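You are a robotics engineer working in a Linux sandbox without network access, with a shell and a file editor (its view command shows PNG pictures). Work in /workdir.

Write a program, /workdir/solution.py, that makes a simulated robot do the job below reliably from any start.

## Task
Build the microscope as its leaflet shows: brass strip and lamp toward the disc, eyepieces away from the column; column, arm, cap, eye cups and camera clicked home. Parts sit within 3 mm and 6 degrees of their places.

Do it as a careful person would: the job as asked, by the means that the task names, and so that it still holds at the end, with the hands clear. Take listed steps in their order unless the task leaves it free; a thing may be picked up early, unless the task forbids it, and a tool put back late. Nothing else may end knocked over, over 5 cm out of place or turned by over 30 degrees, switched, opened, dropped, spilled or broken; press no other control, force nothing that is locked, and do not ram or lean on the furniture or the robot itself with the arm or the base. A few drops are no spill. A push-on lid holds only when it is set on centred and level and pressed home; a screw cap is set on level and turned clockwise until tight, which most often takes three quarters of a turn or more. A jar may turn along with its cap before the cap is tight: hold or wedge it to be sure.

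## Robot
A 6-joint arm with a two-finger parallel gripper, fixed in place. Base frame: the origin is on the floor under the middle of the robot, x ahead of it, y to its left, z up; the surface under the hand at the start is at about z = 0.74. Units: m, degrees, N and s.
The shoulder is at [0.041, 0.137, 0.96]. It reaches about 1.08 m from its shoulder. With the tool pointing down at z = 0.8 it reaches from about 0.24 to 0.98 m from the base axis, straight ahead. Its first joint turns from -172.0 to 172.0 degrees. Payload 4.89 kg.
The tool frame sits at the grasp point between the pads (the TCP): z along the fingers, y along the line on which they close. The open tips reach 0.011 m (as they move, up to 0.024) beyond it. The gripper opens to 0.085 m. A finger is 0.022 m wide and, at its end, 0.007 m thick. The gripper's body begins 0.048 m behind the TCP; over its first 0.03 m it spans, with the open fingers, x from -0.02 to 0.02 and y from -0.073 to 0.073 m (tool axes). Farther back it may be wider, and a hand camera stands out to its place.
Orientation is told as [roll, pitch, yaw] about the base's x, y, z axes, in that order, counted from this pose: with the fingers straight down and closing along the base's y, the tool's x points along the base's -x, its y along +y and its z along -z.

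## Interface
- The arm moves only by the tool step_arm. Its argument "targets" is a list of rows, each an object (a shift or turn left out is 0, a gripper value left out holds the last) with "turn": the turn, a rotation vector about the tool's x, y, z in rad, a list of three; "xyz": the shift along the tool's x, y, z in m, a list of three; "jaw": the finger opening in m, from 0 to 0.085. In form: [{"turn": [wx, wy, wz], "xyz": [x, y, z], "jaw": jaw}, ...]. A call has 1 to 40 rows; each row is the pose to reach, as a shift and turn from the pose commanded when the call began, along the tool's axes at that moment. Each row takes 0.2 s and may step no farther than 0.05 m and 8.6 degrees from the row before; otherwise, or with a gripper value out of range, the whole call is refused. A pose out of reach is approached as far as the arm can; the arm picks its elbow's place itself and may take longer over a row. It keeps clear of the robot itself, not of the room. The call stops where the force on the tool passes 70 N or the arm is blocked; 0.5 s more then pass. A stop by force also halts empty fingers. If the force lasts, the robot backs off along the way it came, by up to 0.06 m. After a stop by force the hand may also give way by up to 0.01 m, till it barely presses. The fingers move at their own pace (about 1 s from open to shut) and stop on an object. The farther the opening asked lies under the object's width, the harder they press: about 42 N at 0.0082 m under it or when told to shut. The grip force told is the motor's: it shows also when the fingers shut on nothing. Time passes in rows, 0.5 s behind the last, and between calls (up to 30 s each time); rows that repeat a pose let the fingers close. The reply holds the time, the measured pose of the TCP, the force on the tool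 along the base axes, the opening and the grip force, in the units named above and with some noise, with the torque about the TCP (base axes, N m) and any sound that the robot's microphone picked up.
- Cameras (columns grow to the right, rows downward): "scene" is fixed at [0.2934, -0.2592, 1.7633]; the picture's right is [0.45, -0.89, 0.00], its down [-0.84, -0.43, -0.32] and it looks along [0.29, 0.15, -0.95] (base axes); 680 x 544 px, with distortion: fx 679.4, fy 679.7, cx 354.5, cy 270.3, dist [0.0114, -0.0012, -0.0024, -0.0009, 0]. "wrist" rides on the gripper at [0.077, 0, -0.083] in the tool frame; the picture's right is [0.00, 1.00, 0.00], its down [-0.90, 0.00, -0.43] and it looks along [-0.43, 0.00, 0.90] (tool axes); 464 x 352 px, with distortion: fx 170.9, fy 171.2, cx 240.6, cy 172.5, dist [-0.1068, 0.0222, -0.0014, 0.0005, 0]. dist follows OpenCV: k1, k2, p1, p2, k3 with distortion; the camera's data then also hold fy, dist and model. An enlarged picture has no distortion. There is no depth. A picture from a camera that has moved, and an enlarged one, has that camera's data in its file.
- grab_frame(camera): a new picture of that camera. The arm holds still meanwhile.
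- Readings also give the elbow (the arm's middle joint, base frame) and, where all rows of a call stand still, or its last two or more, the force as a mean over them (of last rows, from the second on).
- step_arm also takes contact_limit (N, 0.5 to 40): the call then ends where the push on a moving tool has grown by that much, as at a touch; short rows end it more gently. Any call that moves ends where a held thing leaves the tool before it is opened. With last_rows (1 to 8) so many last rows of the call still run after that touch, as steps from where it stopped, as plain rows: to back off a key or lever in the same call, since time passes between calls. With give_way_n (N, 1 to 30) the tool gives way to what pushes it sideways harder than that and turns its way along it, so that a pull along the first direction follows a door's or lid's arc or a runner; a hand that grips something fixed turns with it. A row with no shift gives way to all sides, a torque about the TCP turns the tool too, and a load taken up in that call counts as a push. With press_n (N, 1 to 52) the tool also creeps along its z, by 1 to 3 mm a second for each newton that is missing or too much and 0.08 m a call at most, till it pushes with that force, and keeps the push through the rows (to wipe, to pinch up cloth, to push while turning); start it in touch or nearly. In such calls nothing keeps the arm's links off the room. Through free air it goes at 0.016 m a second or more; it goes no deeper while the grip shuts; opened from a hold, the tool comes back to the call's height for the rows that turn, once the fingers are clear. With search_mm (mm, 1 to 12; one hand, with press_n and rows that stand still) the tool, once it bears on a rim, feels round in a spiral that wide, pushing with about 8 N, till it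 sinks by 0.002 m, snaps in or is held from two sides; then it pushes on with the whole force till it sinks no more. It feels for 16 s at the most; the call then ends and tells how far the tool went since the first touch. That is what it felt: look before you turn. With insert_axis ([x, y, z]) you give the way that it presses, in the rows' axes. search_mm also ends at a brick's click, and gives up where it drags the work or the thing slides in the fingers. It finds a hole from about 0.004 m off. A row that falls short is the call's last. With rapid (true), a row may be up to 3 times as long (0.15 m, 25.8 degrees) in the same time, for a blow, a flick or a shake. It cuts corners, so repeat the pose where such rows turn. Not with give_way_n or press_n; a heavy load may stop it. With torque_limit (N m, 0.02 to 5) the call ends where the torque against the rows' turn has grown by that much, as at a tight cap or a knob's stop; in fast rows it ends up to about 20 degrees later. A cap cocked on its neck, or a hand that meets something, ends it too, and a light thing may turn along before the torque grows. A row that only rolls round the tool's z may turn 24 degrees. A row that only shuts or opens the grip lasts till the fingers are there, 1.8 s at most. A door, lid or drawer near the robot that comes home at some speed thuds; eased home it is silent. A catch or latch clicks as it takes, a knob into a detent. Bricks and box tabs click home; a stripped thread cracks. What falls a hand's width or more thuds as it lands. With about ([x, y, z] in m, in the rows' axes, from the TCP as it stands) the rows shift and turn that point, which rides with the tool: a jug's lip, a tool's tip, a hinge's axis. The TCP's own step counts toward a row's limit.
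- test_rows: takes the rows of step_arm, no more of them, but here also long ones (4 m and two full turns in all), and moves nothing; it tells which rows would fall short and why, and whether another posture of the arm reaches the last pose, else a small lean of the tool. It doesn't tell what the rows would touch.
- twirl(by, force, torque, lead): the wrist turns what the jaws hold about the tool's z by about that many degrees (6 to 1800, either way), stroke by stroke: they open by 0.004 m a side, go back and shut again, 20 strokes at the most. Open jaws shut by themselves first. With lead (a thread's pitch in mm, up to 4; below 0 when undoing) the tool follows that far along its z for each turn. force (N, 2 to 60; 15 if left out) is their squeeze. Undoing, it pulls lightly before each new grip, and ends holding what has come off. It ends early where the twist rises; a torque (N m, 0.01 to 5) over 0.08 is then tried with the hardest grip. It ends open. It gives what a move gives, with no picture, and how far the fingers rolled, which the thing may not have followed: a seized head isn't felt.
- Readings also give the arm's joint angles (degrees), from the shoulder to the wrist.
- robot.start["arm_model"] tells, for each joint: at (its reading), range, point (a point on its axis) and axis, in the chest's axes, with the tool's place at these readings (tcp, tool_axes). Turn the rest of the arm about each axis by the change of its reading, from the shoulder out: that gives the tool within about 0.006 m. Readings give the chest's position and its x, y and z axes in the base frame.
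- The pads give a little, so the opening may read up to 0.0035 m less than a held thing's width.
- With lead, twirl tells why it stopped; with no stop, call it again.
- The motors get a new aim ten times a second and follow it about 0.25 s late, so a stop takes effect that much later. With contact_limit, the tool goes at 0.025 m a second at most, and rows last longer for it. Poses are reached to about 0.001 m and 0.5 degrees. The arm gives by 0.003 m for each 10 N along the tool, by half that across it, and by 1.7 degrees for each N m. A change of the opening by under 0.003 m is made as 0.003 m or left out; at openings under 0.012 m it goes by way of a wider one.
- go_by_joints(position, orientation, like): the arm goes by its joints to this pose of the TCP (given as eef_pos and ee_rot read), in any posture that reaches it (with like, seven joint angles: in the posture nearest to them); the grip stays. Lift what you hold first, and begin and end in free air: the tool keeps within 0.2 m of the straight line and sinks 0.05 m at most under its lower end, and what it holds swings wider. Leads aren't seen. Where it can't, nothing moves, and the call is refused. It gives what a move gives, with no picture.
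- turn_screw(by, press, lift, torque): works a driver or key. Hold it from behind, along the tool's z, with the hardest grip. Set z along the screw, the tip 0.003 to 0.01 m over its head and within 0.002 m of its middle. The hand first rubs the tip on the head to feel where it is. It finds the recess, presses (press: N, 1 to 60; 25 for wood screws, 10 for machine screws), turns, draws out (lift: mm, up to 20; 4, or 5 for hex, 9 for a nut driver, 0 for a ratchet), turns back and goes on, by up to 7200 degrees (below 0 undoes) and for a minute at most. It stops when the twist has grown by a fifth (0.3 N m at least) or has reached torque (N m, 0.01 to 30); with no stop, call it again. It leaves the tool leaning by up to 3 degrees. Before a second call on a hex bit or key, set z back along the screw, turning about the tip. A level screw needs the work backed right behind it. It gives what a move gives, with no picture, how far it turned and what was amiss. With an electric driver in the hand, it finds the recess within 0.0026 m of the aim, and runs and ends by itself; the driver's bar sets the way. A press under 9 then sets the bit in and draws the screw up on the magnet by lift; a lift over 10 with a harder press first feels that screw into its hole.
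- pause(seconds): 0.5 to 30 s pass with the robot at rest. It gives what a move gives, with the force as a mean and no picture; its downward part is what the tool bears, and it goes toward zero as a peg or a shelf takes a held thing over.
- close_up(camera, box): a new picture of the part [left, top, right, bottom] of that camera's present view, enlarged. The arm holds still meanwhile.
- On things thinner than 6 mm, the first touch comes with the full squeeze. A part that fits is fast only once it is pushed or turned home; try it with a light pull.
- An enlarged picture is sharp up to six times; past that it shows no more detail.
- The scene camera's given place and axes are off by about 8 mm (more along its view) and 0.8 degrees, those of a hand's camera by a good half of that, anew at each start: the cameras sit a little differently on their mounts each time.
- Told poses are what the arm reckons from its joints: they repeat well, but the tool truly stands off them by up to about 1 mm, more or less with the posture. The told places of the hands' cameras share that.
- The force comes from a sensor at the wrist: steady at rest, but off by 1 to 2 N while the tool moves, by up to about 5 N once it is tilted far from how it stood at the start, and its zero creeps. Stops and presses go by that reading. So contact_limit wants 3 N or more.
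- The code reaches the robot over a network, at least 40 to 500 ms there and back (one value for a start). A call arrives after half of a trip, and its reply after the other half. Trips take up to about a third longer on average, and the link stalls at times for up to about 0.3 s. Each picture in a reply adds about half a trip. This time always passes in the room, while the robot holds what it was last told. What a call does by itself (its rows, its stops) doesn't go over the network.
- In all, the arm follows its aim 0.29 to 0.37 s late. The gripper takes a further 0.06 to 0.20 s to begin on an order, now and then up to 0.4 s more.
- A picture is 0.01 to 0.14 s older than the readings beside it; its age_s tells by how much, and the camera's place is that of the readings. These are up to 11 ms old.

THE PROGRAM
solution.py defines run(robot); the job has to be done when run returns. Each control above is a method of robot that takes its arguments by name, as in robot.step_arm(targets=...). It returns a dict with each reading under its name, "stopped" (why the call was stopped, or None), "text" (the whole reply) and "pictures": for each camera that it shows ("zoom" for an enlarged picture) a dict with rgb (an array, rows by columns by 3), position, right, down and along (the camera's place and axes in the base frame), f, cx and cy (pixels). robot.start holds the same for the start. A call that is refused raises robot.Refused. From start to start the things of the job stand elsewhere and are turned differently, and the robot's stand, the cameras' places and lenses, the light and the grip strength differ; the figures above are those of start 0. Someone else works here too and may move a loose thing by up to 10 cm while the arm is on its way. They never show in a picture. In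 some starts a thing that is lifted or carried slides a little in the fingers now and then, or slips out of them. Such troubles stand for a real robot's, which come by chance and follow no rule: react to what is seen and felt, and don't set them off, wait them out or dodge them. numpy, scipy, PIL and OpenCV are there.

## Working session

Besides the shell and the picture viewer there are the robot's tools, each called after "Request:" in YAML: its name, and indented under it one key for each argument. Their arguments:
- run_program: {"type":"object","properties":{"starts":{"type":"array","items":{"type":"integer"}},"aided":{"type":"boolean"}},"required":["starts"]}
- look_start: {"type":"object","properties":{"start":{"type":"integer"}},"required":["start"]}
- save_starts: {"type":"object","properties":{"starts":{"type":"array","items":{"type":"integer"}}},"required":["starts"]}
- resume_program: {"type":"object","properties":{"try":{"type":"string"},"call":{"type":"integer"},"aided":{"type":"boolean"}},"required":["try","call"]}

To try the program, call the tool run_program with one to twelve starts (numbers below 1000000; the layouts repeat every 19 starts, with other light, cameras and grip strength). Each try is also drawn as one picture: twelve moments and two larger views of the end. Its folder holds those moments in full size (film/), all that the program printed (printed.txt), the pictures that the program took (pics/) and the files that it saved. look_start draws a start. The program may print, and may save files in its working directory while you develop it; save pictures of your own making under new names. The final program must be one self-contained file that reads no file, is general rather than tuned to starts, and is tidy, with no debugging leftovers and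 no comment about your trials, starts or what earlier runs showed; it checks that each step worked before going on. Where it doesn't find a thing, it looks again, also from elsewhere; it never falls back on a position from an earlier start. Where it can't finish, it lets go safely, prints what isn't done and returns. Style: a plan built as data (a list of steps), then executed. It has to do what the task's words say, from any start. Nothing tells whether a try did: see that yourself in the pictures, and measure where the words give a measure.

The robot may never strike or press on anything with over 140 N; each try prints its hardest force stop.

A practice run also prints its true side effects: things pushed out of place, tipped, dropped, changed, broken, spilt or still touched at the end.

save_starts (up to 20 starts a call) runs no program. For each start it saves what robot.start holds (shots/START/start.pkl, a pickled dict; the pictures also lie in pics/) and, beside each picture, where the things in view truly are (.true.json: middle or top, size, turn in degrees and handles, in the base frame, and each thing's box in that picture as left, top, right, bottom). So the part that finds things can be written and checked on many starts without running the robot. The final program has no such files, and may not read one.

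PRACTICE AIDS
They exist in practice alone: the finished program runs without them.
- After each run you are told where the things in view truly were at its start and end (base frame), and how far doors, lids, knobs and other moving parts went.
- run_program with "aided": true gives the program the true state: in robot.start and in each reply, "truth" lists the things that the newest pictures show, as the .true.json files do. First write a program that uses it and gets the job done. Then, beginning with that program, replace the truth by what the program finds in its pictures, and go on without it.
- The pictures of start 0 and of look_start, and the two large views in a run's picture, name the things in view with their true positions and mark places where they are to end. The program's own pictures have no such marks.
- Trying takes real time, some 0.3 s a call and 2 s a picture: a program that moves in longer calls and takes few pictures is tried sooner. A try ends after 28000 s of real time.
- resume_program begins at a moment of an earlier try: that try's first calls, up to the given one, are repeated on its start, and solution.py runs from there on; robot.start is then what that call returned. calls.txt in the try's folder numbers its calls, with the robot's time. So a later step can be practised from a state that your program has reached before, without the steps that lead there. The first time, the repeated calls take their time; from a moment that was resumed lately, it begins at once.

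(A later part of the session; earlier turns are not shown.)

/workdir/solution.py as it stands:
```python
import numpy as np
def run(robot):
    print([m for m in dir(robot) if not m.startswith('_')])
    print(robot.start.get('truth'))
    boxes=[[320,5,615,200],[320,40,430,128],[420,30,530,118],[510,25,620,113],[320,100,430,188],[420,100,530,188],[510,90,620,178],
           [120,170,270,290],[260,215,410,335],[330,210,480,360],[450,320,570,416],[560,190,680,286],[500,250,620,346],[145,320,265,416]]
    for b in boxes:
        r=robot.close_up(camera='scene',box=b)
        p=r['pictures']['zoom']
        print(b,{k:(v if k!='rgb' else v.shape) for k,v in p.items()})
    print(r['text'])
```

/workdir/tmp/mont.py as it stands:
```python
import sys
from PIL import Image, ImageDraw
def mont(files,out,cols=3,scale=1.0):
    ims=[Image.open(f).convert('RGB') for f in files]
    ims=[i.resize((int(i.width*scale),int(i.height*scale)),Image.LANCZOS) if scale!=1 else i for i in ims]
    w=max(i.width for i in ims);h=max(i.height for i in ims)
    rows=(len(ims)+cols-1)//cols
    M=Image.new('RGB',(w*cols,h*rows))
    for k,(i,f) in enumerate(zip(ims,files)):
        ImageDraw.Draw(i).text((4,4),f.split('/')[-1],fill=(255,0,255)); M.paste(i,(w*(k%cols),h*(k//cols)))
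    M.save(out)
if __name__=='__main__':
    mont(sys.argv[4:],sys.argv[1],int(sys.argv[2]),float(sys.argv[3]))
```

View /workdir/tmp/a.png

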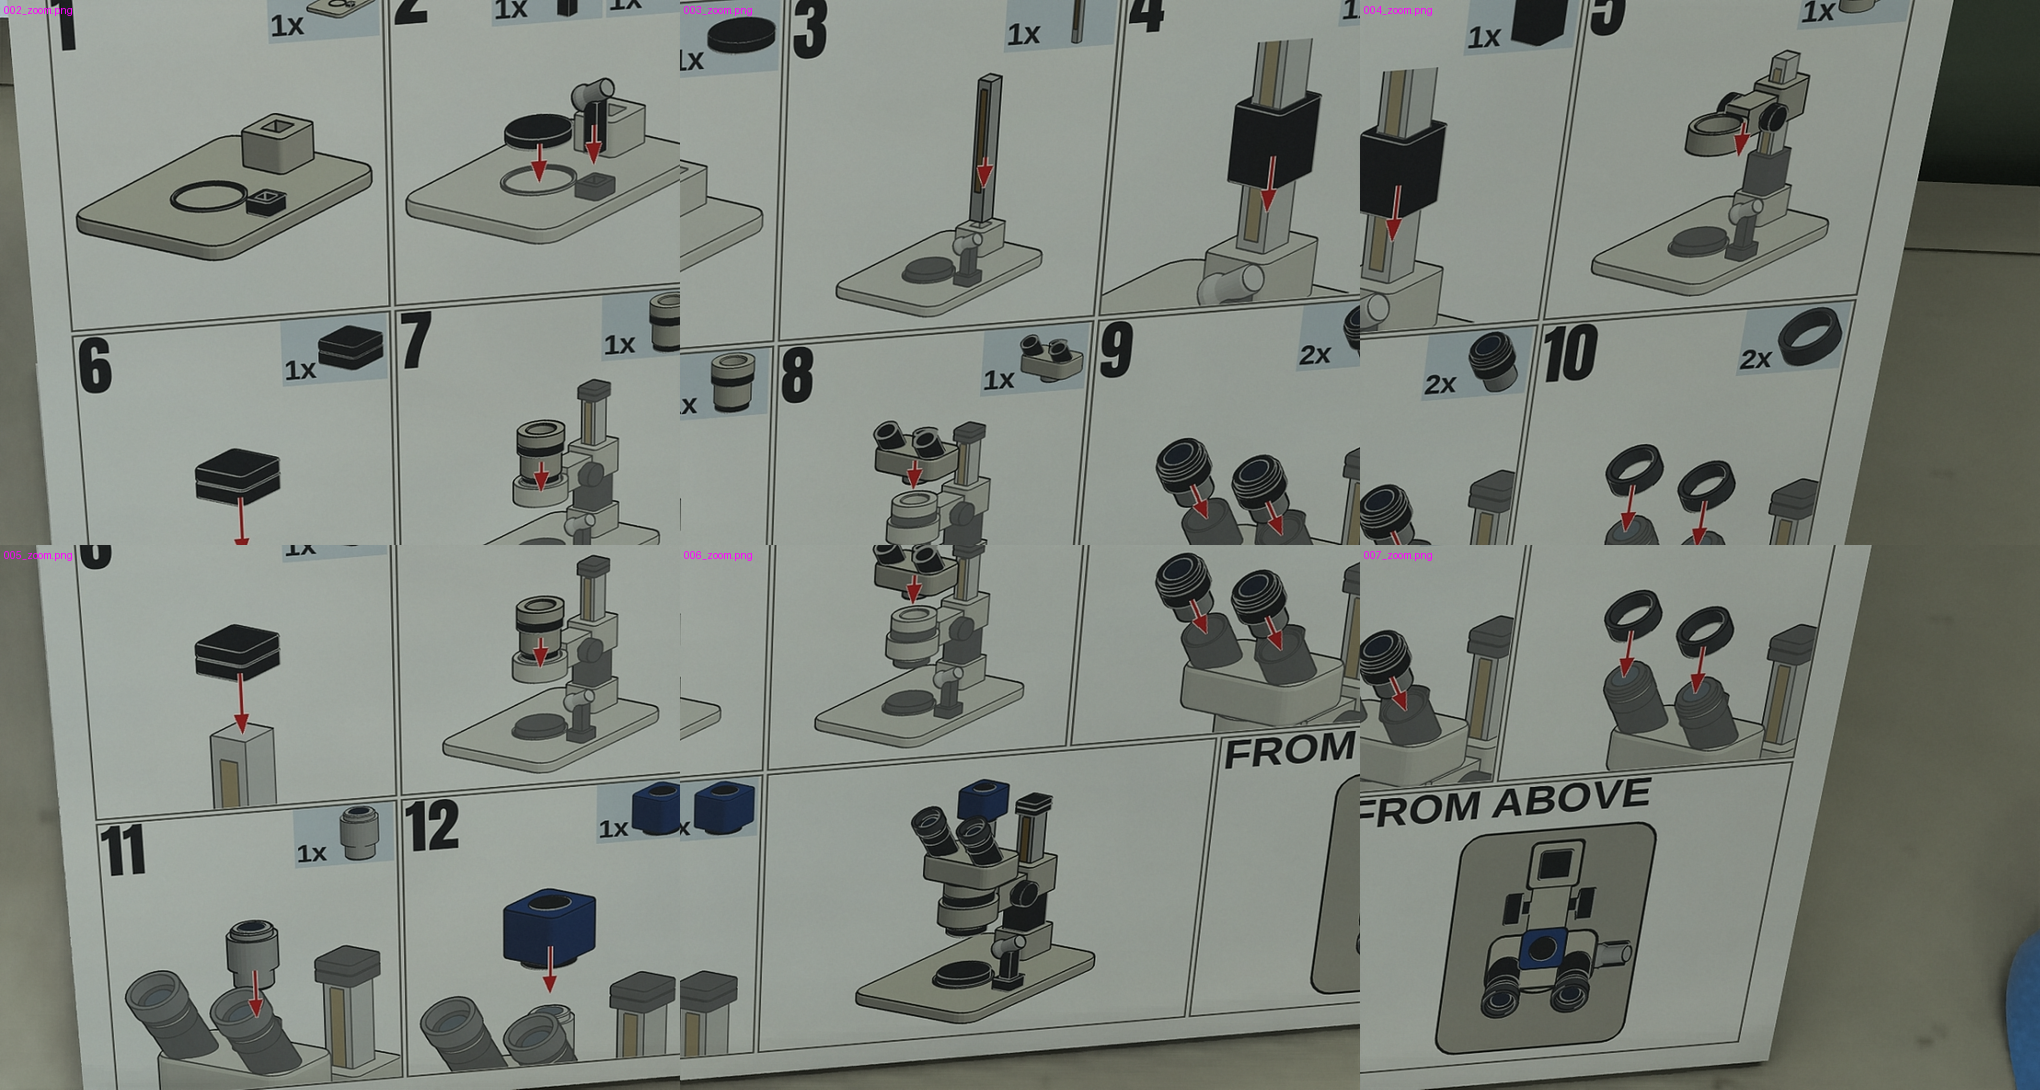

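View /workdir/tmp/b.png

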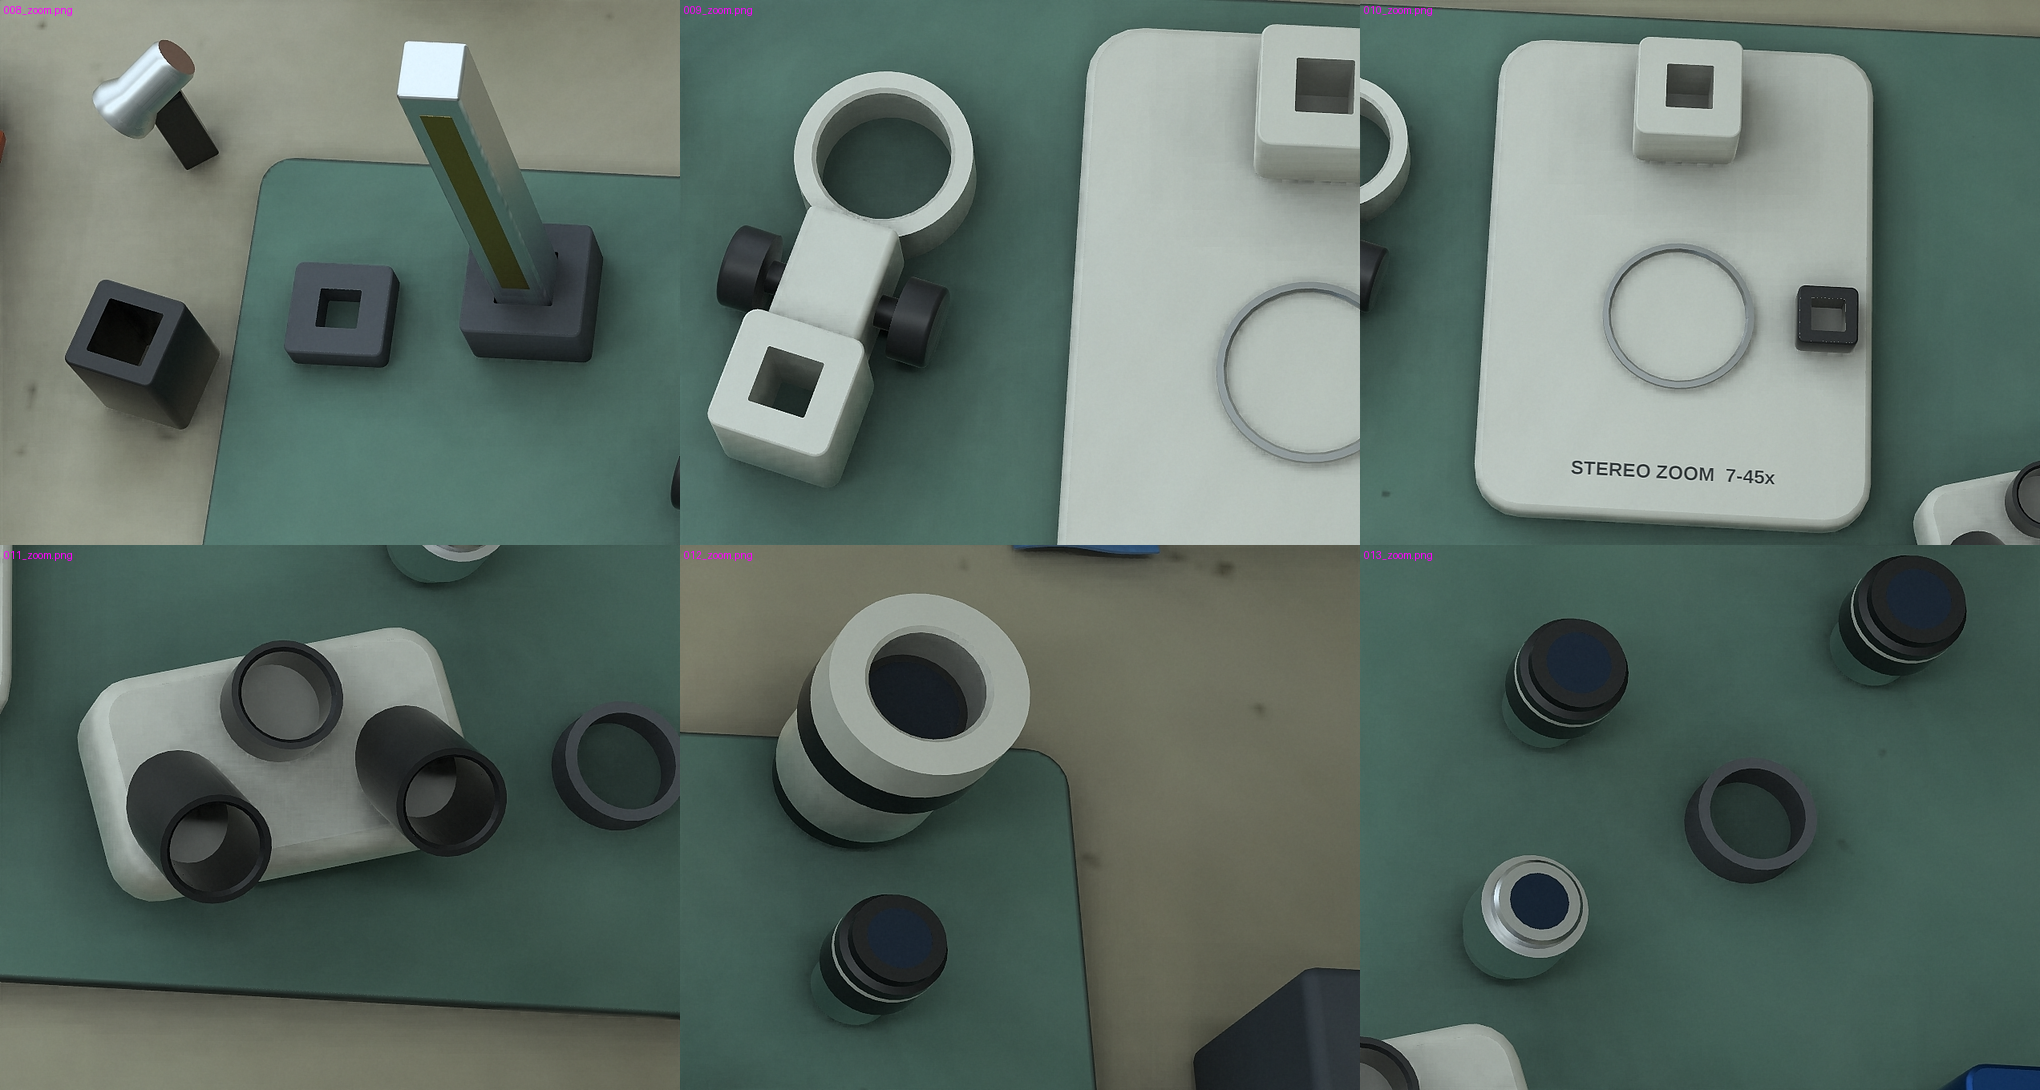

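```bash
mkdir -p /workdir/dev && cd /workdir && cat > dev/lib0.py <<'EOF'
import numpy as np, time, pickle
from scipy.spatial.transform import Rotation as Rot
DOWN=np.diag([-1.,1.,-1.])
def rz(d): return Rot.from_euler('z',d,degrees=True).as_matrix()
def ry(d): return Rot.from_euler('y',d,degrees=True).as_matrix()
def rx(d): return Rot.from_euler('x',d,degrees=True).as_matrix()
def T_(R=np.eye(3),p=(0,0,0)):
    T=np.eye(4);T[:3,:3]=R;T[:3,3]=p;return T
def pose_of(r): return T_(Rot.from_euler('xyz',r['ee_rot'],degrees=True).as_matrix()@DOWN,r['eef_pos'])
CAM=np.array([0.077,0,-0.083]); ALONG=np.array([-0.43,0,0.903])
class Arm:
    def __init__(s,robot):
        s.robot=robot;s.r=robot.start;s.log=[]
    @property
    def T(s): return pose_of(s.r)
    def rows(s,Ts,step=0.04,deg=8.0):
        T0=s.T;prev=T0;out=[]
        for T in Ts:
            d=T[:3,3]-prev[:3,3];w=Rot.from_matrix(prev[:3,:3].T@T[:3,:3]).as_rotvec()
            n=max(1,int(np.ceil(max(np.linalg.norm(d)/step,np.degrees(np.linalg.norm(w))/deg))))
            for k in range(1,n+1):
                out.append(T_(prev[:3,:3]@Rot.from_rotvec(w*k/n).as_matrix(),prev[:3,3]+d*k/n))
            prev=T
        return out
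    def go(s,Ts,jaw=None,step=0.04,deg=8.0,hold=1,**kw):
        if not isinstance(Ts,list):Ts=[Ts]
        P=s.rows(Ts,step,deg);P+= [P[-1]]*hold
        while P:
            ch,P=P[:40],P[40:]
            Ti=np.linalg.inv(s.T);rows=[]
            for T in ch:
                D=Ti@T
                row={'xyz':D[:3,3].tolist(),'turn':Rot.from_matrix(D[:3,:3]).as_rotvec().tolist()}
                if jaw is not None:row['jaw']=jaw
                rows.append(row)
            t=time.time();s.r=s.robot.step_arm(targets=rows,**kw);s.dt=time.time()-t
            if s.r['stopped']: print('STOP',s.r['stopped']);break
        return s.r
    def jaw(s,w,n=3):
        s.r=s.robot.step_arm(targets=[{'jaw':w}]*n);return s.r
    def project(s,p):
        Pc=(np.linalg.inv(s.T)@np.r_[p,1])[:3]-CAM
        x,y,z=Pc[1],Pc@np.array([-0.903,0,-0.43]),Pc@ALONG
        x/=z;y/=z;r2=x*x+y*y;k=1-0.1068*r2+0.0222*r2*r2
        return 240.6+171*x*k,172.5+171*y*k,z
    def zoom(s,p,size,tag=''):
        u,v,z=s.project(p);h=max(29.4,171*size/z/2);w=h*464/352
        t=time.time()
        r=s.robot.close_up(camera='wrist',box=[int(u-w),int(v-h),int(u+w),int(v+h)])
        s.r=r
        s.log.append((tag,s.T,r['pictures']['zoom'],r.get('truth')))
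        print('zoom',tag,round(time.time()-t,2))
        return r['pictures']['zoom']
def look_pose(p,dist,yaw,pitch):
    """camera looks at p; tool leaned by pitch about its y"""
    R=rz(yaw)@ry(pitch)@DOWN
    d=ALONG+np.array([0.12,0,0.05]);d/=np.linalg.norm(d)
    return T_(R,np.array(p)-R@(CAM+d*dist))
EOF
cat dev/lib0.py > solution.py; cat >> solution.py <<'EOF'
def run(robot):
    a=Arm(robot)
    tr={t['name']:t for t in robot.start['truth']}
    f=np.array(tr['microscope foot']['centre'])
    a.go(T_(DOWN,[0.6,0.0,1.05]))
    print(a.dt,a.r['text'],list(a.r['pictures']), type(a.r['pictures']))
    t=time.time();r=robot.grab_frame(camera='wrist');print('grab',time.time()-t,r['text'],list(r['pictures']))
    for yaw,pitch in [(0,0),(90,0),(-90,0),(160,0),(0,-25),(0,20),(-60,-25),(60,-25)]:
        T=look_pose(f,0.3,yaw,pitch)
        a.go(T);print(a.dt,a.r['time'],list(a.r['pictures']),np.round((a.T-T)[:3,3]*1000,2),np.degrees(Rot.from_matrix(a.T[:3,:3].T@T[:3,:3]).as_rotvec()).round(2),a.r['joint angles'])
        a.zoom(f,0.24,'foot')
    print(robot.test_rows(targets=[{'xyz':[0,0,-0.1],'turn':[0,0,0]},{'xyz':[-0.6,0,-0.1]}])['text'])
    pickle.dump(a.log,open('log.pkl','wb'))
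EOF
```

```text
(no output)
```

Request:
run_program:
  starts: [11]
  aided: true

```text
start 11: the program crashed; ended at 5 s after 4 calls; force stops 0; side effects: none; picture: runs/003_start11/film.png
truly, at the start (base frame, m): microscope foot middle [0.656, -0.03, 0.773], turned -90.0 degrees; black stage disc middle [0.536, 0.306, 0.753], turned -150.0 degrees; spot lamp middle [0.789, 0.381, 0.775], turned -56.0 degrees; black spacer sleeve middle [0.698, 0.377, 0.762], turned -14.0 degrees; zoom body middle [0.772, -0.344, 0.783], turned 103.0 degrees; binocular head middle [0.538, -0.184, 0.788], turned -76.0 degrees; eyepiece middle [0.683, -0.246, 0.769], turned 100.0 degrees; eyepiece middle [0.707, -0.341, 0.769], turned -71.0 degrees; silver camera adapter middle [0.614, -0.233, 0.768], turned 89.0 degrees; square column middle [0.731, 0.24, 0.843], turned -90.0 degrees; focus arm middle [0.666, 0.136, 0.769], turned 75.0 degrees; column cap middle [0.539, 0.231, 0.756], turned 152.0 degrees; grey eye cup middle [0.552, -0.282, 0.755], turned 19.0 degrees; grey eye cup middle [0.651, -0.302, 0.755], turned -174.0 degrees; blue camera middle [0.556, -0.365, 0.768], turned -90.0 degrees; address label middle [0.599, -0.5, 0.815], turned -90.0 degrees
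truly, at the end (base frame, m): microscope foot middle [0.656, -0.03, 0.773], turned -90.0 degrees; black stage disc middle [0.536, 0.306, 0.753], turned -150.0 degrees; spot lamp middle [0.789, 0.381, 0.775], turned -56.0 degrees; black spacer sleeve middle [0.698, 0.377, 0.762], turned -14.0 degrees; zoom body middle [0.772, -0.344, 0.783], turned 103.0 degrees; binocular head middle [0.538, -0.184, 0.788], turned -76.0 degrees; eyepiece middle [0.683, -0.246, 0.769], turned 100.0 degrees; eyepiece middle [0.707, -0.341, 0.769], turned -71.0 degrees; silver camera adapter middle [0.614, -0.233, 0.768], turned 89.0 degrees; square column middle [0.731, 0.24, 0.843], turned -90.0 degrees; focus arm middle [0.666, 0.136, 0.769], turned 75.0 degrees; column cap middle [0.539, 0.231, 0.756], turned 152.0 degrees; grey eye cup middle [0.552, -0.282, 0.755], turned 19.0 degrees; grey eye cup middle [0.651, -0.302, 0.755], turned -174.0 degrees; blue camera middle [0.556, -0.365, 0.768], turned -90.0 degrees; green work board middle [0.636, -0.03, 0.757], turned -90.0 degrees
1.2525880336761475 time: 2.8
eef_pos: [0.5999, 0.0006, 1.0502]
ee_rot: [0.0, 0.0, 0.0]
force: [0.0, -0.4, -0.1]
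wrist_torque: [0.04, 0.0, 0.0]
width: 0.0851
finger_force: 0.0
joint angles: [-14.3, 5.7, 0.0, 97.7, 103.3, 90.0, -14.3]
elbow: [0.102, -0.0041, 1.3828]
joints allow a turn about the tool's z of: [190.0, -160.0]
chest position: [0.0001, -0.0, 0.9601]
chest axes: [[1.0, 0.0001, 0.0], [-0.0001, 1.0, 0.0], [0.0, 0.0, 1.0]] [] <class 'dict'>
grab 0.7507565021514893 taken ['wrist']
1.0857508182525635 4.6 [] [-0.2  -0.8  -0.19] [ 0.  -0.1  0. ] [-16.4, 14.3, 0.0, 98.9, 113.2, 90.0, -16.4]
Traceback (most recent call last):
  File "solution.py", line 69, in run
    a.zoom(f,0.24,'foot')
    ~~~~~~^^^^^^^^^^^^^^^
  File "solution.py", line 51, in zoom
    s.log.append((tag,s.T,r['pictures']['zoom'],r.get('truth')))
                      ^^^
  File "solution.py", line 15, in T
    def T(s): return pose_of(s.r)
                     ~~~~~~~^^^^^
  File "solution.py", line 9, in pose_of
    def pose_of(r): return T_(Rot.from_euler('xyz',r['ee_rot'],degrees=True).as_matrix()@DOWN,r['eef_pos'])
                                                   ~^^^^^^^^^^
KeyError: 'ee_rot'
```

```bash
cd /workdir; ls runs; cat runs/003*/printed.txt; ls runs/003* runs/003*/pics
```

```text
002_start11
003_start11
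1.2525880336761475 time: 2.8
eef_pos: [0.5999, 0.0006, 1.0502]
ee_rot: [0.0, 0.0, 0.0]
force: [0.0, -0.4, -0.1]
wrist_torque: [0.04, 0.0, 0.0]
width: 0.0851
finger_force: 0.0
joint angles: [-14.3, 5.7, 0.0, 97.7, 103.3, 90.0, -14.3]
elbow: [0.102, -0.0041, 1.3828]
joints allow a turn about the tool's z of: [190.0, -160.0]
chest position: [0.0001, -0.0, 0.9601]
chest axes: [[1.0, 0.0001, 0.0], [-0.0001, 1.0, 0.0], [0.0, 0.0, 1.0]] [] <class 'dict'>
grab 0.7507565021514893 taken ['wrist']
1.0857508182525635 4.6 [] [-0.2  -0.8  -0.19] [ 0.  -0.1  0. ] [-16.4, 14.3, 0.0, 98.9, 113.2, 90.0, -16.4]
Traceback (most recent call last):
  File "solution.py", line 69, in run
    a.zoom(f,0.24,'foot')
    ~~~~~~^^^^^^^^^^^^^^^
  File "solution.py", line 51, in zoom
    s.log.append((tag,s.T,r['pictures']['zoom'],r.get('truth')))
                      ^^^
  File "solution.py", line 15, in T
    def T(s): return pose_of(s.r)
                     ~~~~~~~^^^^^
  File "solution.py", line 9, in pose_of
    def pose_of(r): return T_(Rot.from_euler('xyz',r['ee_rot'],degrees=True).as_matrix()@DOWN,r['eef_pos'])
                                                   ~^^^^^^^^^^
KeyError: 'ee_rot'
runs/003_start11:
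calls.txt
film
film.png
pics
printed.txt
solution.py

runs/003_start11/pics:
000_scene.json
000_scene.png
000_wrist.json
000_wrist.png
002_wrist.json
002_wrist.png
004_zoom.json
004_zoom.png
```

```bash
cd /workdir && sed -i 's/^        s.r=r$//' dev/lib0.py && cat dev/lib0.py > solution.py; cat >> solution.py <<'EOF'
def run(robot):
    a=Arm(robot)
    L=robot.start['truth']
    tr={t['name']:t for t in L}
    c=lambda n:np.array(tr[n]['centre'])
    f=c('microscope foot')
    a.go(T_(DOWN,[0.6,0.0,1.05]))
    def look(n,p,dist,size,views):
        for yaw,pitch in views:
            T=look_pose(p,dist,yaw,pitch)
            up=a.T.copy();up[2,3]=max(up[2,3],1.0);T2=T.copy();T2[2,3]=max(T[2,3],1.0)
            a.go([up,T2,T],hold=2);a.go(T,hold=1)
            print(n,a.r['time'],np.round((a.T-T)[:3,3]*1000,2),np.degrees(Rot.from_matrix(a.T[:3,:3].T@T[:3,:3]).as_rotvec()).round(2),a.r['joint angles'])
            a.zoom(p,size,n)
    look('foot',f,0.3,0.24,[(0,0),(90,0),(150,20),(0,20),(-90,0),(-60,-25),(0,-25),(60,-25)])
    look('arm',c('focus arm'),0.28,0.16,[(0,20),(0,-25),(60,-25),(90,10)])
    look('column',c('square column'),0.33,0.24,[(0,0),(0,-25),(-60,-25)])
    look('lamp',c('spot lamp'),0.25,0.09,[(0,15),(-30,-30),(-56,-30),(-90,-30),(-130,-20)])
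    look('sleeve',c('black spacer sleeve'),0.25,0.08,[(0,15),(-40,-30)])
    look('cap',c('column cap'),0.2,0.06,[(0,15),(0,-35)])
    look('disc',c('black stage disc'),0.2,0.08,[(0,15),(0,-35)])
    look('head',c('binocular head'),0.24,0.12,[(0,20),(14,-35),(14,0),(-76,-35),(104,-35)])
    look('zoom',c('zoom body'),0.24,0.1,[(0,20),(0,-35)])
    look('eyepiece',c('eyepiece'),0.22,0.06,[(0,20),(0,-35)])
    look('adapter',c('silver camera adapter'),0.22,0.06,[(0,20),(30,-35)])
    look('cup',c('grey eye cup'),0.22,0.06,[(0,20),(30,-35)])
    look('camera',c('blue camera'),0.22,0.08,[(0,20),(0,-35),(90,-35)])
    print(robot.test_rows(targets=[{'xyz':[0,0,-0.1],'turn':[0,0,0]},{'xyz':[-0.6,0,-0.1]}])['text'])
    pickle.dump(a.log,open('log.pkl','wb'))
EOF
```

```text
(no output)
```

Request:
run_program:
  starts: [11]
  aided: true

```text
start 11: the program ran to its end; ended at 220 s after 128 calls; force stops 0; side effects: none; picture: runs/004_start11/film.png
truly, at the start (base frame, m): microscope foot middle [0.656, -0.03, 0.773], turned -90.0 degrees; black stage disc middle [0.536, 0.306, 0.753], turned -150.0 degrees; spot lamp middle [0.789, 0.381, 0.775], turned -56.0 degrees; black spacer sleeve middle [0.698, 0.377, 0.762], turned -14.0 degrees; zoom body middle [0.772, -0.344, 0.783], turned 103.0 degrees; binocular head middle [0.538, -0.184, 0.788], turned -76.0 degrees; eyepiece middle [0.683, -0.246, 0.769], turned 100.0 degrees; eyepiece middle [0.707, -0.341, 0.769], turned -71.0 degrees; silver camera adapter middle [0.614, -0.233, 0.768], turned 89.0 degrees; square column middle [0.731, 0.24, 0.843], turned -90.0 degrees; focus arm middle [0.666, 0.136, 0.769], turned 75.0 degrees; column cap middle [0.539, 0.231, 0.756],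 turned 152.0 degrees; grey eye cup middle [0.552, -0.282, 0.755], turned 19.0 degrees; grey eye cup middle [0.651, -0.302, 0.755], turned -174.0 degrees; blue camera middle [0.556, -0.365, 0.768], turned -90.0 degrees; address label middle [0.599, -0.5, 0.815], turned -90.0 degrees
truly, at the end (base frame, m): microscope foot middle [0.656, -0.03, 0.773], turned -90.0 degrees; black stage disc middle [0.536, 0.306, 0.753], turned -150.0 degrees; spot lamp middle [0.789, 0.381, 0.775], turned -56.0 degrees; black spacer sleeve middle [0.698, 0.377, 0.762], turned -14.0 degrees; zoom body middle [0.772, -0.344, 0.783], turned 103.0 degrees; binocular head middle [0.538, -0.184, 0.788], turned -76.0 degrees; eyepiece middle [0.683, -0.246, 0.769], turned 100.0 degrees; eyepiece middle [0.707, -0.341, 0.769], turned -71.0 degrees; silver camera adapter middle [0.614, -0.233, 0.768], turned 89.0 degrees; square column middle [0.731, 0.24, 0.843], turned -90.0 degrees; focus arm middle [0.666, 0.136, 0.769], turned 75.0 degrees; column cap middle [0.539, 0.231, 0.756], turned 152.0 degrees; grey eye cup middle [0.552, -0.282, 0.755], turned 19.0 degrees; grey eye cup middle [0.651, -0.302, 0.755], turned -174.0 degrees; blue camera middle [0.556, -0.365, 0.768], turned -90.0 degrees; address label middle [0.599, -0.5, 0.815], turned -90.0 degrees
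, 64.7, 118.1, 110.5]
zoom lamp 0.47
sleeve 100.9 [ 0.37 -0.3  -0.35] [-0.17  0.1  -0.1 ] [17.7, 51.9, 0.0, 45.7, 83.4, 85.7, 17.2]
zoom sleeve 0.42
sleeve 106.3 [-0.31  0.28 -0.44] [-0.05  0.1   0.09] [35.1, 37.2, 0.0, 84.9, 130.5, 119.0, 72.9]
zoom sleeve 0.5
cap 111.9 [ 0.04  0.6  -0.02] [ 0.1 -0.1 -0. ] [9.2, 27.3, 0.0, 97.4, 109.8, 87.5, 8.9]
zoom cap 0.56
cap 117.5 [-0.01 -0.4  -0.19] [ 0.04  0.1  -0.08] [17.2, 18.1, 0.0, 142.4, 194.4, 99.7, 14.2]
zoom cap 0.87
disc 123.1 [0.24 0.5  0.48] [ 0.13 -0.1  -0.1 ] [16.0, 30.8, 0.0, 92.2, 108.5, 85.8, 15.5]
zoom disc 0.44
disc 128.8 [-0.21  0.1  -0.69] [ 0.14 -0.3  -0.08] [28.0, 21.6, 0.0, 134.8, 188.0, 105.4, 23.7]
zoom disc 0.41
head 135.2 [-0.06 -0.8  -0.23] [-0.03  0.3  -0.19] [-28.9, 24.3, 0.0, 90.8, 97.6, 99.4, -27.3]
zoom head 0.87
head 140.4 [ 0.13  0.81 -0.25] [ 0.26 -0.3   0.08] [-63.8, -4.3, 0.0, 142.1, 145.8, 56.1, -75.5]
zoom head 0.61
head 145.0 [-0.48  0.13 -0.43] [ 0.  -0.2 -0.1] [-35.9, 8.5, 0.0, 113.1, 121.5, 90.2, -49.8]
zoom head 0.53
head 151.0 [-0.09 -0.13  0.15] [0.07 0.1  0.25] [-14.4, 8.5, 0.0, 132.6, 159.7, 120.3, 56.3]
zoom head 0.57
head 159.4 [ 0.39  0.43 -0.15] [-0.11  0.   -0.16] [-48.4, 29.8, 0.0, 85.9, 83.9, 74.5, -156.7]
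zoom head 0.74
zoom 165.2 [-26.66   8.6   62.87] [0.97 3.64 9.74] [-31.7, 69.5, 0.0, 1.2, 56.0, 97.5, -40.3]
zoom zoom 0.53
zoom 168.9 [0.04 0.1  0.25] [-0.16 -0.1  -0.08] [-47.8, 29.7, 0.0, 103.8, 158.7, 65.0, -42.0]
zoom zoom 0.82
eyepiece 174.2 [-0.07 -0.1   0.16] [ 0.1 -0.1 -0. ] [-32.6, 57.4, 0.0, 39.6, 79.8, 100.6, -31.1]
zoom eyepiece 0.47
eyepiece 179.6 [-0.04  0.3  -0.42] [-0.2 -0.2  0. ] [-51.3, 27.9, 0.0, 112.0, 163.5, 63.7, -45.7]
zoom eyepiece 0.48
adapter 185.0 [ 0.33 -0.4  -0.54] [0.1  0.1  0.28] [-29.4, 37.6, 0.0, 75.9, 95.9, 99.5, -28.2]
zoom adapter 0.49
adapter 190.6 [ 0.05 -0.27 -0.12] [ 0.41 -0.1   0.16] [-57.0, 17.6, 0.0, 120.9, 140.1, 55.1, -86.7]
zoom adapter 0.5
cup 196.4 [-0.17  0.2  -0.14] [-0.13  0.2   0.09] [-32.4, 46.1, 0.0, 62.8, 92.2, 100.6, -31.0]
zoom cup 0.47
cup 202.2 [ 0.55 -0.07 -0.22] [ 0.1 -0.1 -0. ] [-57.6, 26.6, 0.0, 109.2, 137.4, 55.2, -87.0]
zoom cup 0.46
camera 207.9 [-0.07 -0.1  -0.34] [-0.2  -0.2   0.28] [-40.6, 37.9, 0.0, 75.8, 98.3, 103.1, -39.1]
zoom camera 0.58
camera 213.3 [0.16 0.1  0.18] [-0.07 -0.1   0.33] [-67.9, 16.6, 0.0, 127.5, 158.9, 58.0, -64.0]
zoom camera 0.46
camera 219.9 [-0.2  -0.24 -0.32] [-0.16  0.1  -0.08] [-59.2, 43.4, 0.0, 68.0, 80.4, 72.7, -153.9]
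zoom camera 0.46
every row is in reach
```

```bash
cd /workdir; ls runs; grep -v ^zoom runs/004*/printed.txt; ls runs/004* 
```

```text
002_start11
003_start11
004_start11
foot 6.0 [-0.1   0.2  -0.29] [0. 0. 0.] [-16.3, 14.3, 0.0, 98.9, 113.2, 90.0, -16.3]
foot 11.4 [ 0.4  -0.5  -0.49] [ 0.1 -0.3 -0.1] [-17.2, 16.6, 0.0, 96.0, 112.6, 90.3, -107.2]
foot 16.0 [0.06 0.03 0.11] [-0.13 -0.1  -0.19] [-11.7, 5.4, 0.0, 118.7, 143.2, 96.1, -162.5]
foot 22.8 [ 0.26 -0.6  -0.39] [-0.36 -0.1  -0.38] [-12.8, 35.0, 0.0, 66.6, 82.0, 94.7, -11.6]
foot 28.2 [-0.2  -0.4   0.21] [ 0.1  0.1 -0.3] [-14.4, 16.2, 0.0, 96.4, 112.7, 90.1, 75.9]
foot 32.5 [-0.1   0.36 -0.46] [-0.2 -0.1  0. ] [1.4, 11.3, 0.0, 114.5, 138.2, 111.8, 59.0]
foot 37.5 [-0.09 -0.6  -0.16] [0.03 0.1  0.27] [-24.3, -2.5, 0.0, 133.1, 153.7, 79.9, -22.5]
foot 42.5 [-0.1   0.04  0.04] [ 0.02  0.1  -0.18] [-37.0, 11.3, 0.0, 109.8, 117.8, 65.1, -97.6]
arm 47.9 [-0.25  0.5   0.4 ] [-0.2   0.    0.28] [0.3, 38.8, 0.0, 63.7, 82.4, 90.1, 0.0]
arm 52.5 [ 0.66  0.3  -0.03] [ 0.02 -0.1  -0.18] [0.3, 6.5, 0.0, 127.8, 159.2, 90.1, 0.5]
arm 57.5 [ 0.68 -0.08  0.07] [ 0.06 -0.2  -0.09] [-18.1, 11.2, 0.0, 115.7, 132.3, 65.8, -76.8]
arm 62.1 [-0.4  -0.16  0.35] [-0.12 -0.1   0.1 ] [6.2, 22.9, 0.0, 91.1, 113.0, 100.0, -83.8]
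column 67.8 [0.18 0.7  0.49] [-0.2 -0.3 -0.1] [9.3, 26.1, 0.0, 67.6, 93.3, 90.1, 9.4]
column 71.6 [0.28 0.5  0.41] [-0.26  0.    0.09] [13.0, 5.9, 0.0, 108.6, 138.9, 95.7, 11.8]
column 76.2 [ 0.54 -0.26 -0.39] [ 0.1 -0.1 -0. ] [26.7, 29.5, 0.0, 71.1, 102.3, 114.9, 86.3]
lamp 80.2 [-22.63  -5.7   63.15] [-0.76  5.04 -7.53] [16.9, 68.5, 0.0, 2.5, 61.1, 88.1, 24.1]
lamp 84.8 [ 0.35  0.17 -0.04] [ 0.05  0.   -0.26] [30.2, 41.7, 0.0, 76.8, 134.5, 115.6, 56.8]
lamp 89.4 [-0.27 -0.68 -0.14] [-0.05 -0.1   0.26] [32.0, 52.1, 0.0, 53.4, 106.6, 119.9, 87.5]
lamp 92.8 [-20.    -6.86  80.36] [ 7.41  0.06 12.12] [31.3, 71.3, 0.0, 1.2, 63.1, 118.7, 109.6]
lamp 95.2 [-55.42  27.12  76.21] [22.9   8.32 47.85] [31.0, 68.9, 0.0, 4.9, 64.7, 118.1, 110.5]
sleeve 100.9 [ 0.37 -0.3  -0.35] [-0.17  0.1  -0.1 ] [17.7, 51.9, 0.0, 45.7, 83.4, 85.7, 17.2]
sleeve 106.3 [-0.31  0.28 -0.44] [-0.05  0.1   0.09] [35.1, 37.2, 0.0, 84.9, 130.5, 119.0, 72.9]
cap 111.9 [ 0.04  0.6  -0.02] [ 0.1 -0.1 -0. ] [9.2, 27.3, 0.0, 97.4, 109.8, 87.5, 8.9]
cap 117.5 [-0.01 -0.4  -0.19] [ 0.04  0.1  -0.08] [17.2, 18.1, 0.0, 142.4, 194.4, 99.7, 14.2]
disc 123.1 [0.24 0.5  0.48] [ 0.13 -0.1  -0.1 ] [16.0, 30.8, 0.0, 92.2, 108.5, 85.8, 15.5]
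disc 128.8 [-0.21  0.1  -0.69] [ 0.14 -0.3  -0.08] [28.0, 21.6, 0.0, 134.8, 188.0, 105.4, 23.7]
head 135.2 [-0.06 -0.8  -0.23] [-0.03  0.3  -0.19] [-28.9, 24.3, 0.0, 90.8, 97.6, 99.4, -27.3]
head 140.4 [ 0.13  0.81 -0.25] [ 0.26 -0.3   0.08] [-63.8, -4.3, 0.0, 142.1, 145.8, 56.1, -75.5]
head 145.0 [-0.48  0.13 -0.43] [ 0.  -0.2 -0.1] [-35.9, 8.5, 0.0, 113.1, 121.5, 90.2, -49.8]
head 151.0 [-0.09 -0.13  0.15] [0.07 0.1  0.25] [-14.4, 8.5, 0.0, 132.6, 159.7, 120.3, 56.3]
head 159.4 [ 0.39  0.43 -0.15] [-0.11  0.   -0.16] [-48.4, 29.8, 0.0, 85.9, 83.9, 74.5, -156.7]
eyepiece 174.2 [-0.07 -0.1   0.16] [ 0.1 -0.1 -0. ] [-32.6, 57.4, 0.0, 39.6, 79.8, 100.6, -31.1]
eyepiece 179.6 [-0.04  0.3  -0.42] [-0.2 -0.2  0. ] [-51.3, 27.9, 0.0, 112.0, 163.5, 63.7, -45.7]
adapter 185.0 [ 0.33 -0.4  -0.54] [0.1  0.1  0.28] [-29.4, 37.6, 0.0, 75.9, 95.9, 99.5, -28.2]
adapter 190.6 [ 0.05 -0.27 -0.12] [ 0.41 -0.1   0.16] [-57.0, 17.6, 0.0, 120.9, 140.1, 55.1, -86.7]
cup 196.4 [-0.17  0.2  -0.14] [-0.13  0.2   0.09] [-32.4, 46.1, 0.0, 62.8, 92.2, 100.6, -31.0]
cup 202.2 [ 0.55 -0.07 -0.22] [ 0.1 -0.1 -0. ] [-57.6, 26.6, 0.0, 109.2, 137.4, 55.2, -87.0]
camera 207.9 [-0.07 -0.1  -0.34] [-0.2  -0.2   0.28] [-40.6, 37.9, 0.0, 75.8, 98.3, 103.1, -39.1]
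camera 213.3 [0.16 0.1  0.18] [-0.07 -0.1   0.33] [-67.9, 16.6, 0.0, 127.5, 158.9, 58.0, -64.0]
camera 219.9 [-0.2  -0.24 -0.32] [-0.16  0.1  -0.08] [-59.2, 43.4, 0.0, 68.0, 80.4, 72.7, -153.9]
every row is in reach
calls.txt
film
film.png
log.pkl
pics
printed.txt
solution.py
```

```bash
cd /workdir; f=($(ls runs/004_start11/pics/*zoom*.png)); echo ${#f[@]}; python3 tmp/mont.py tmp/a.png 4 1 ${f[@]:0:12};  python3 tmp/mont.py tmp/b.png 4 1 ${f[@]:12:14}; python3 tmp/mont.py tmp/c.png 4 1 ${f[@]:26:16}
```

```text
42
```

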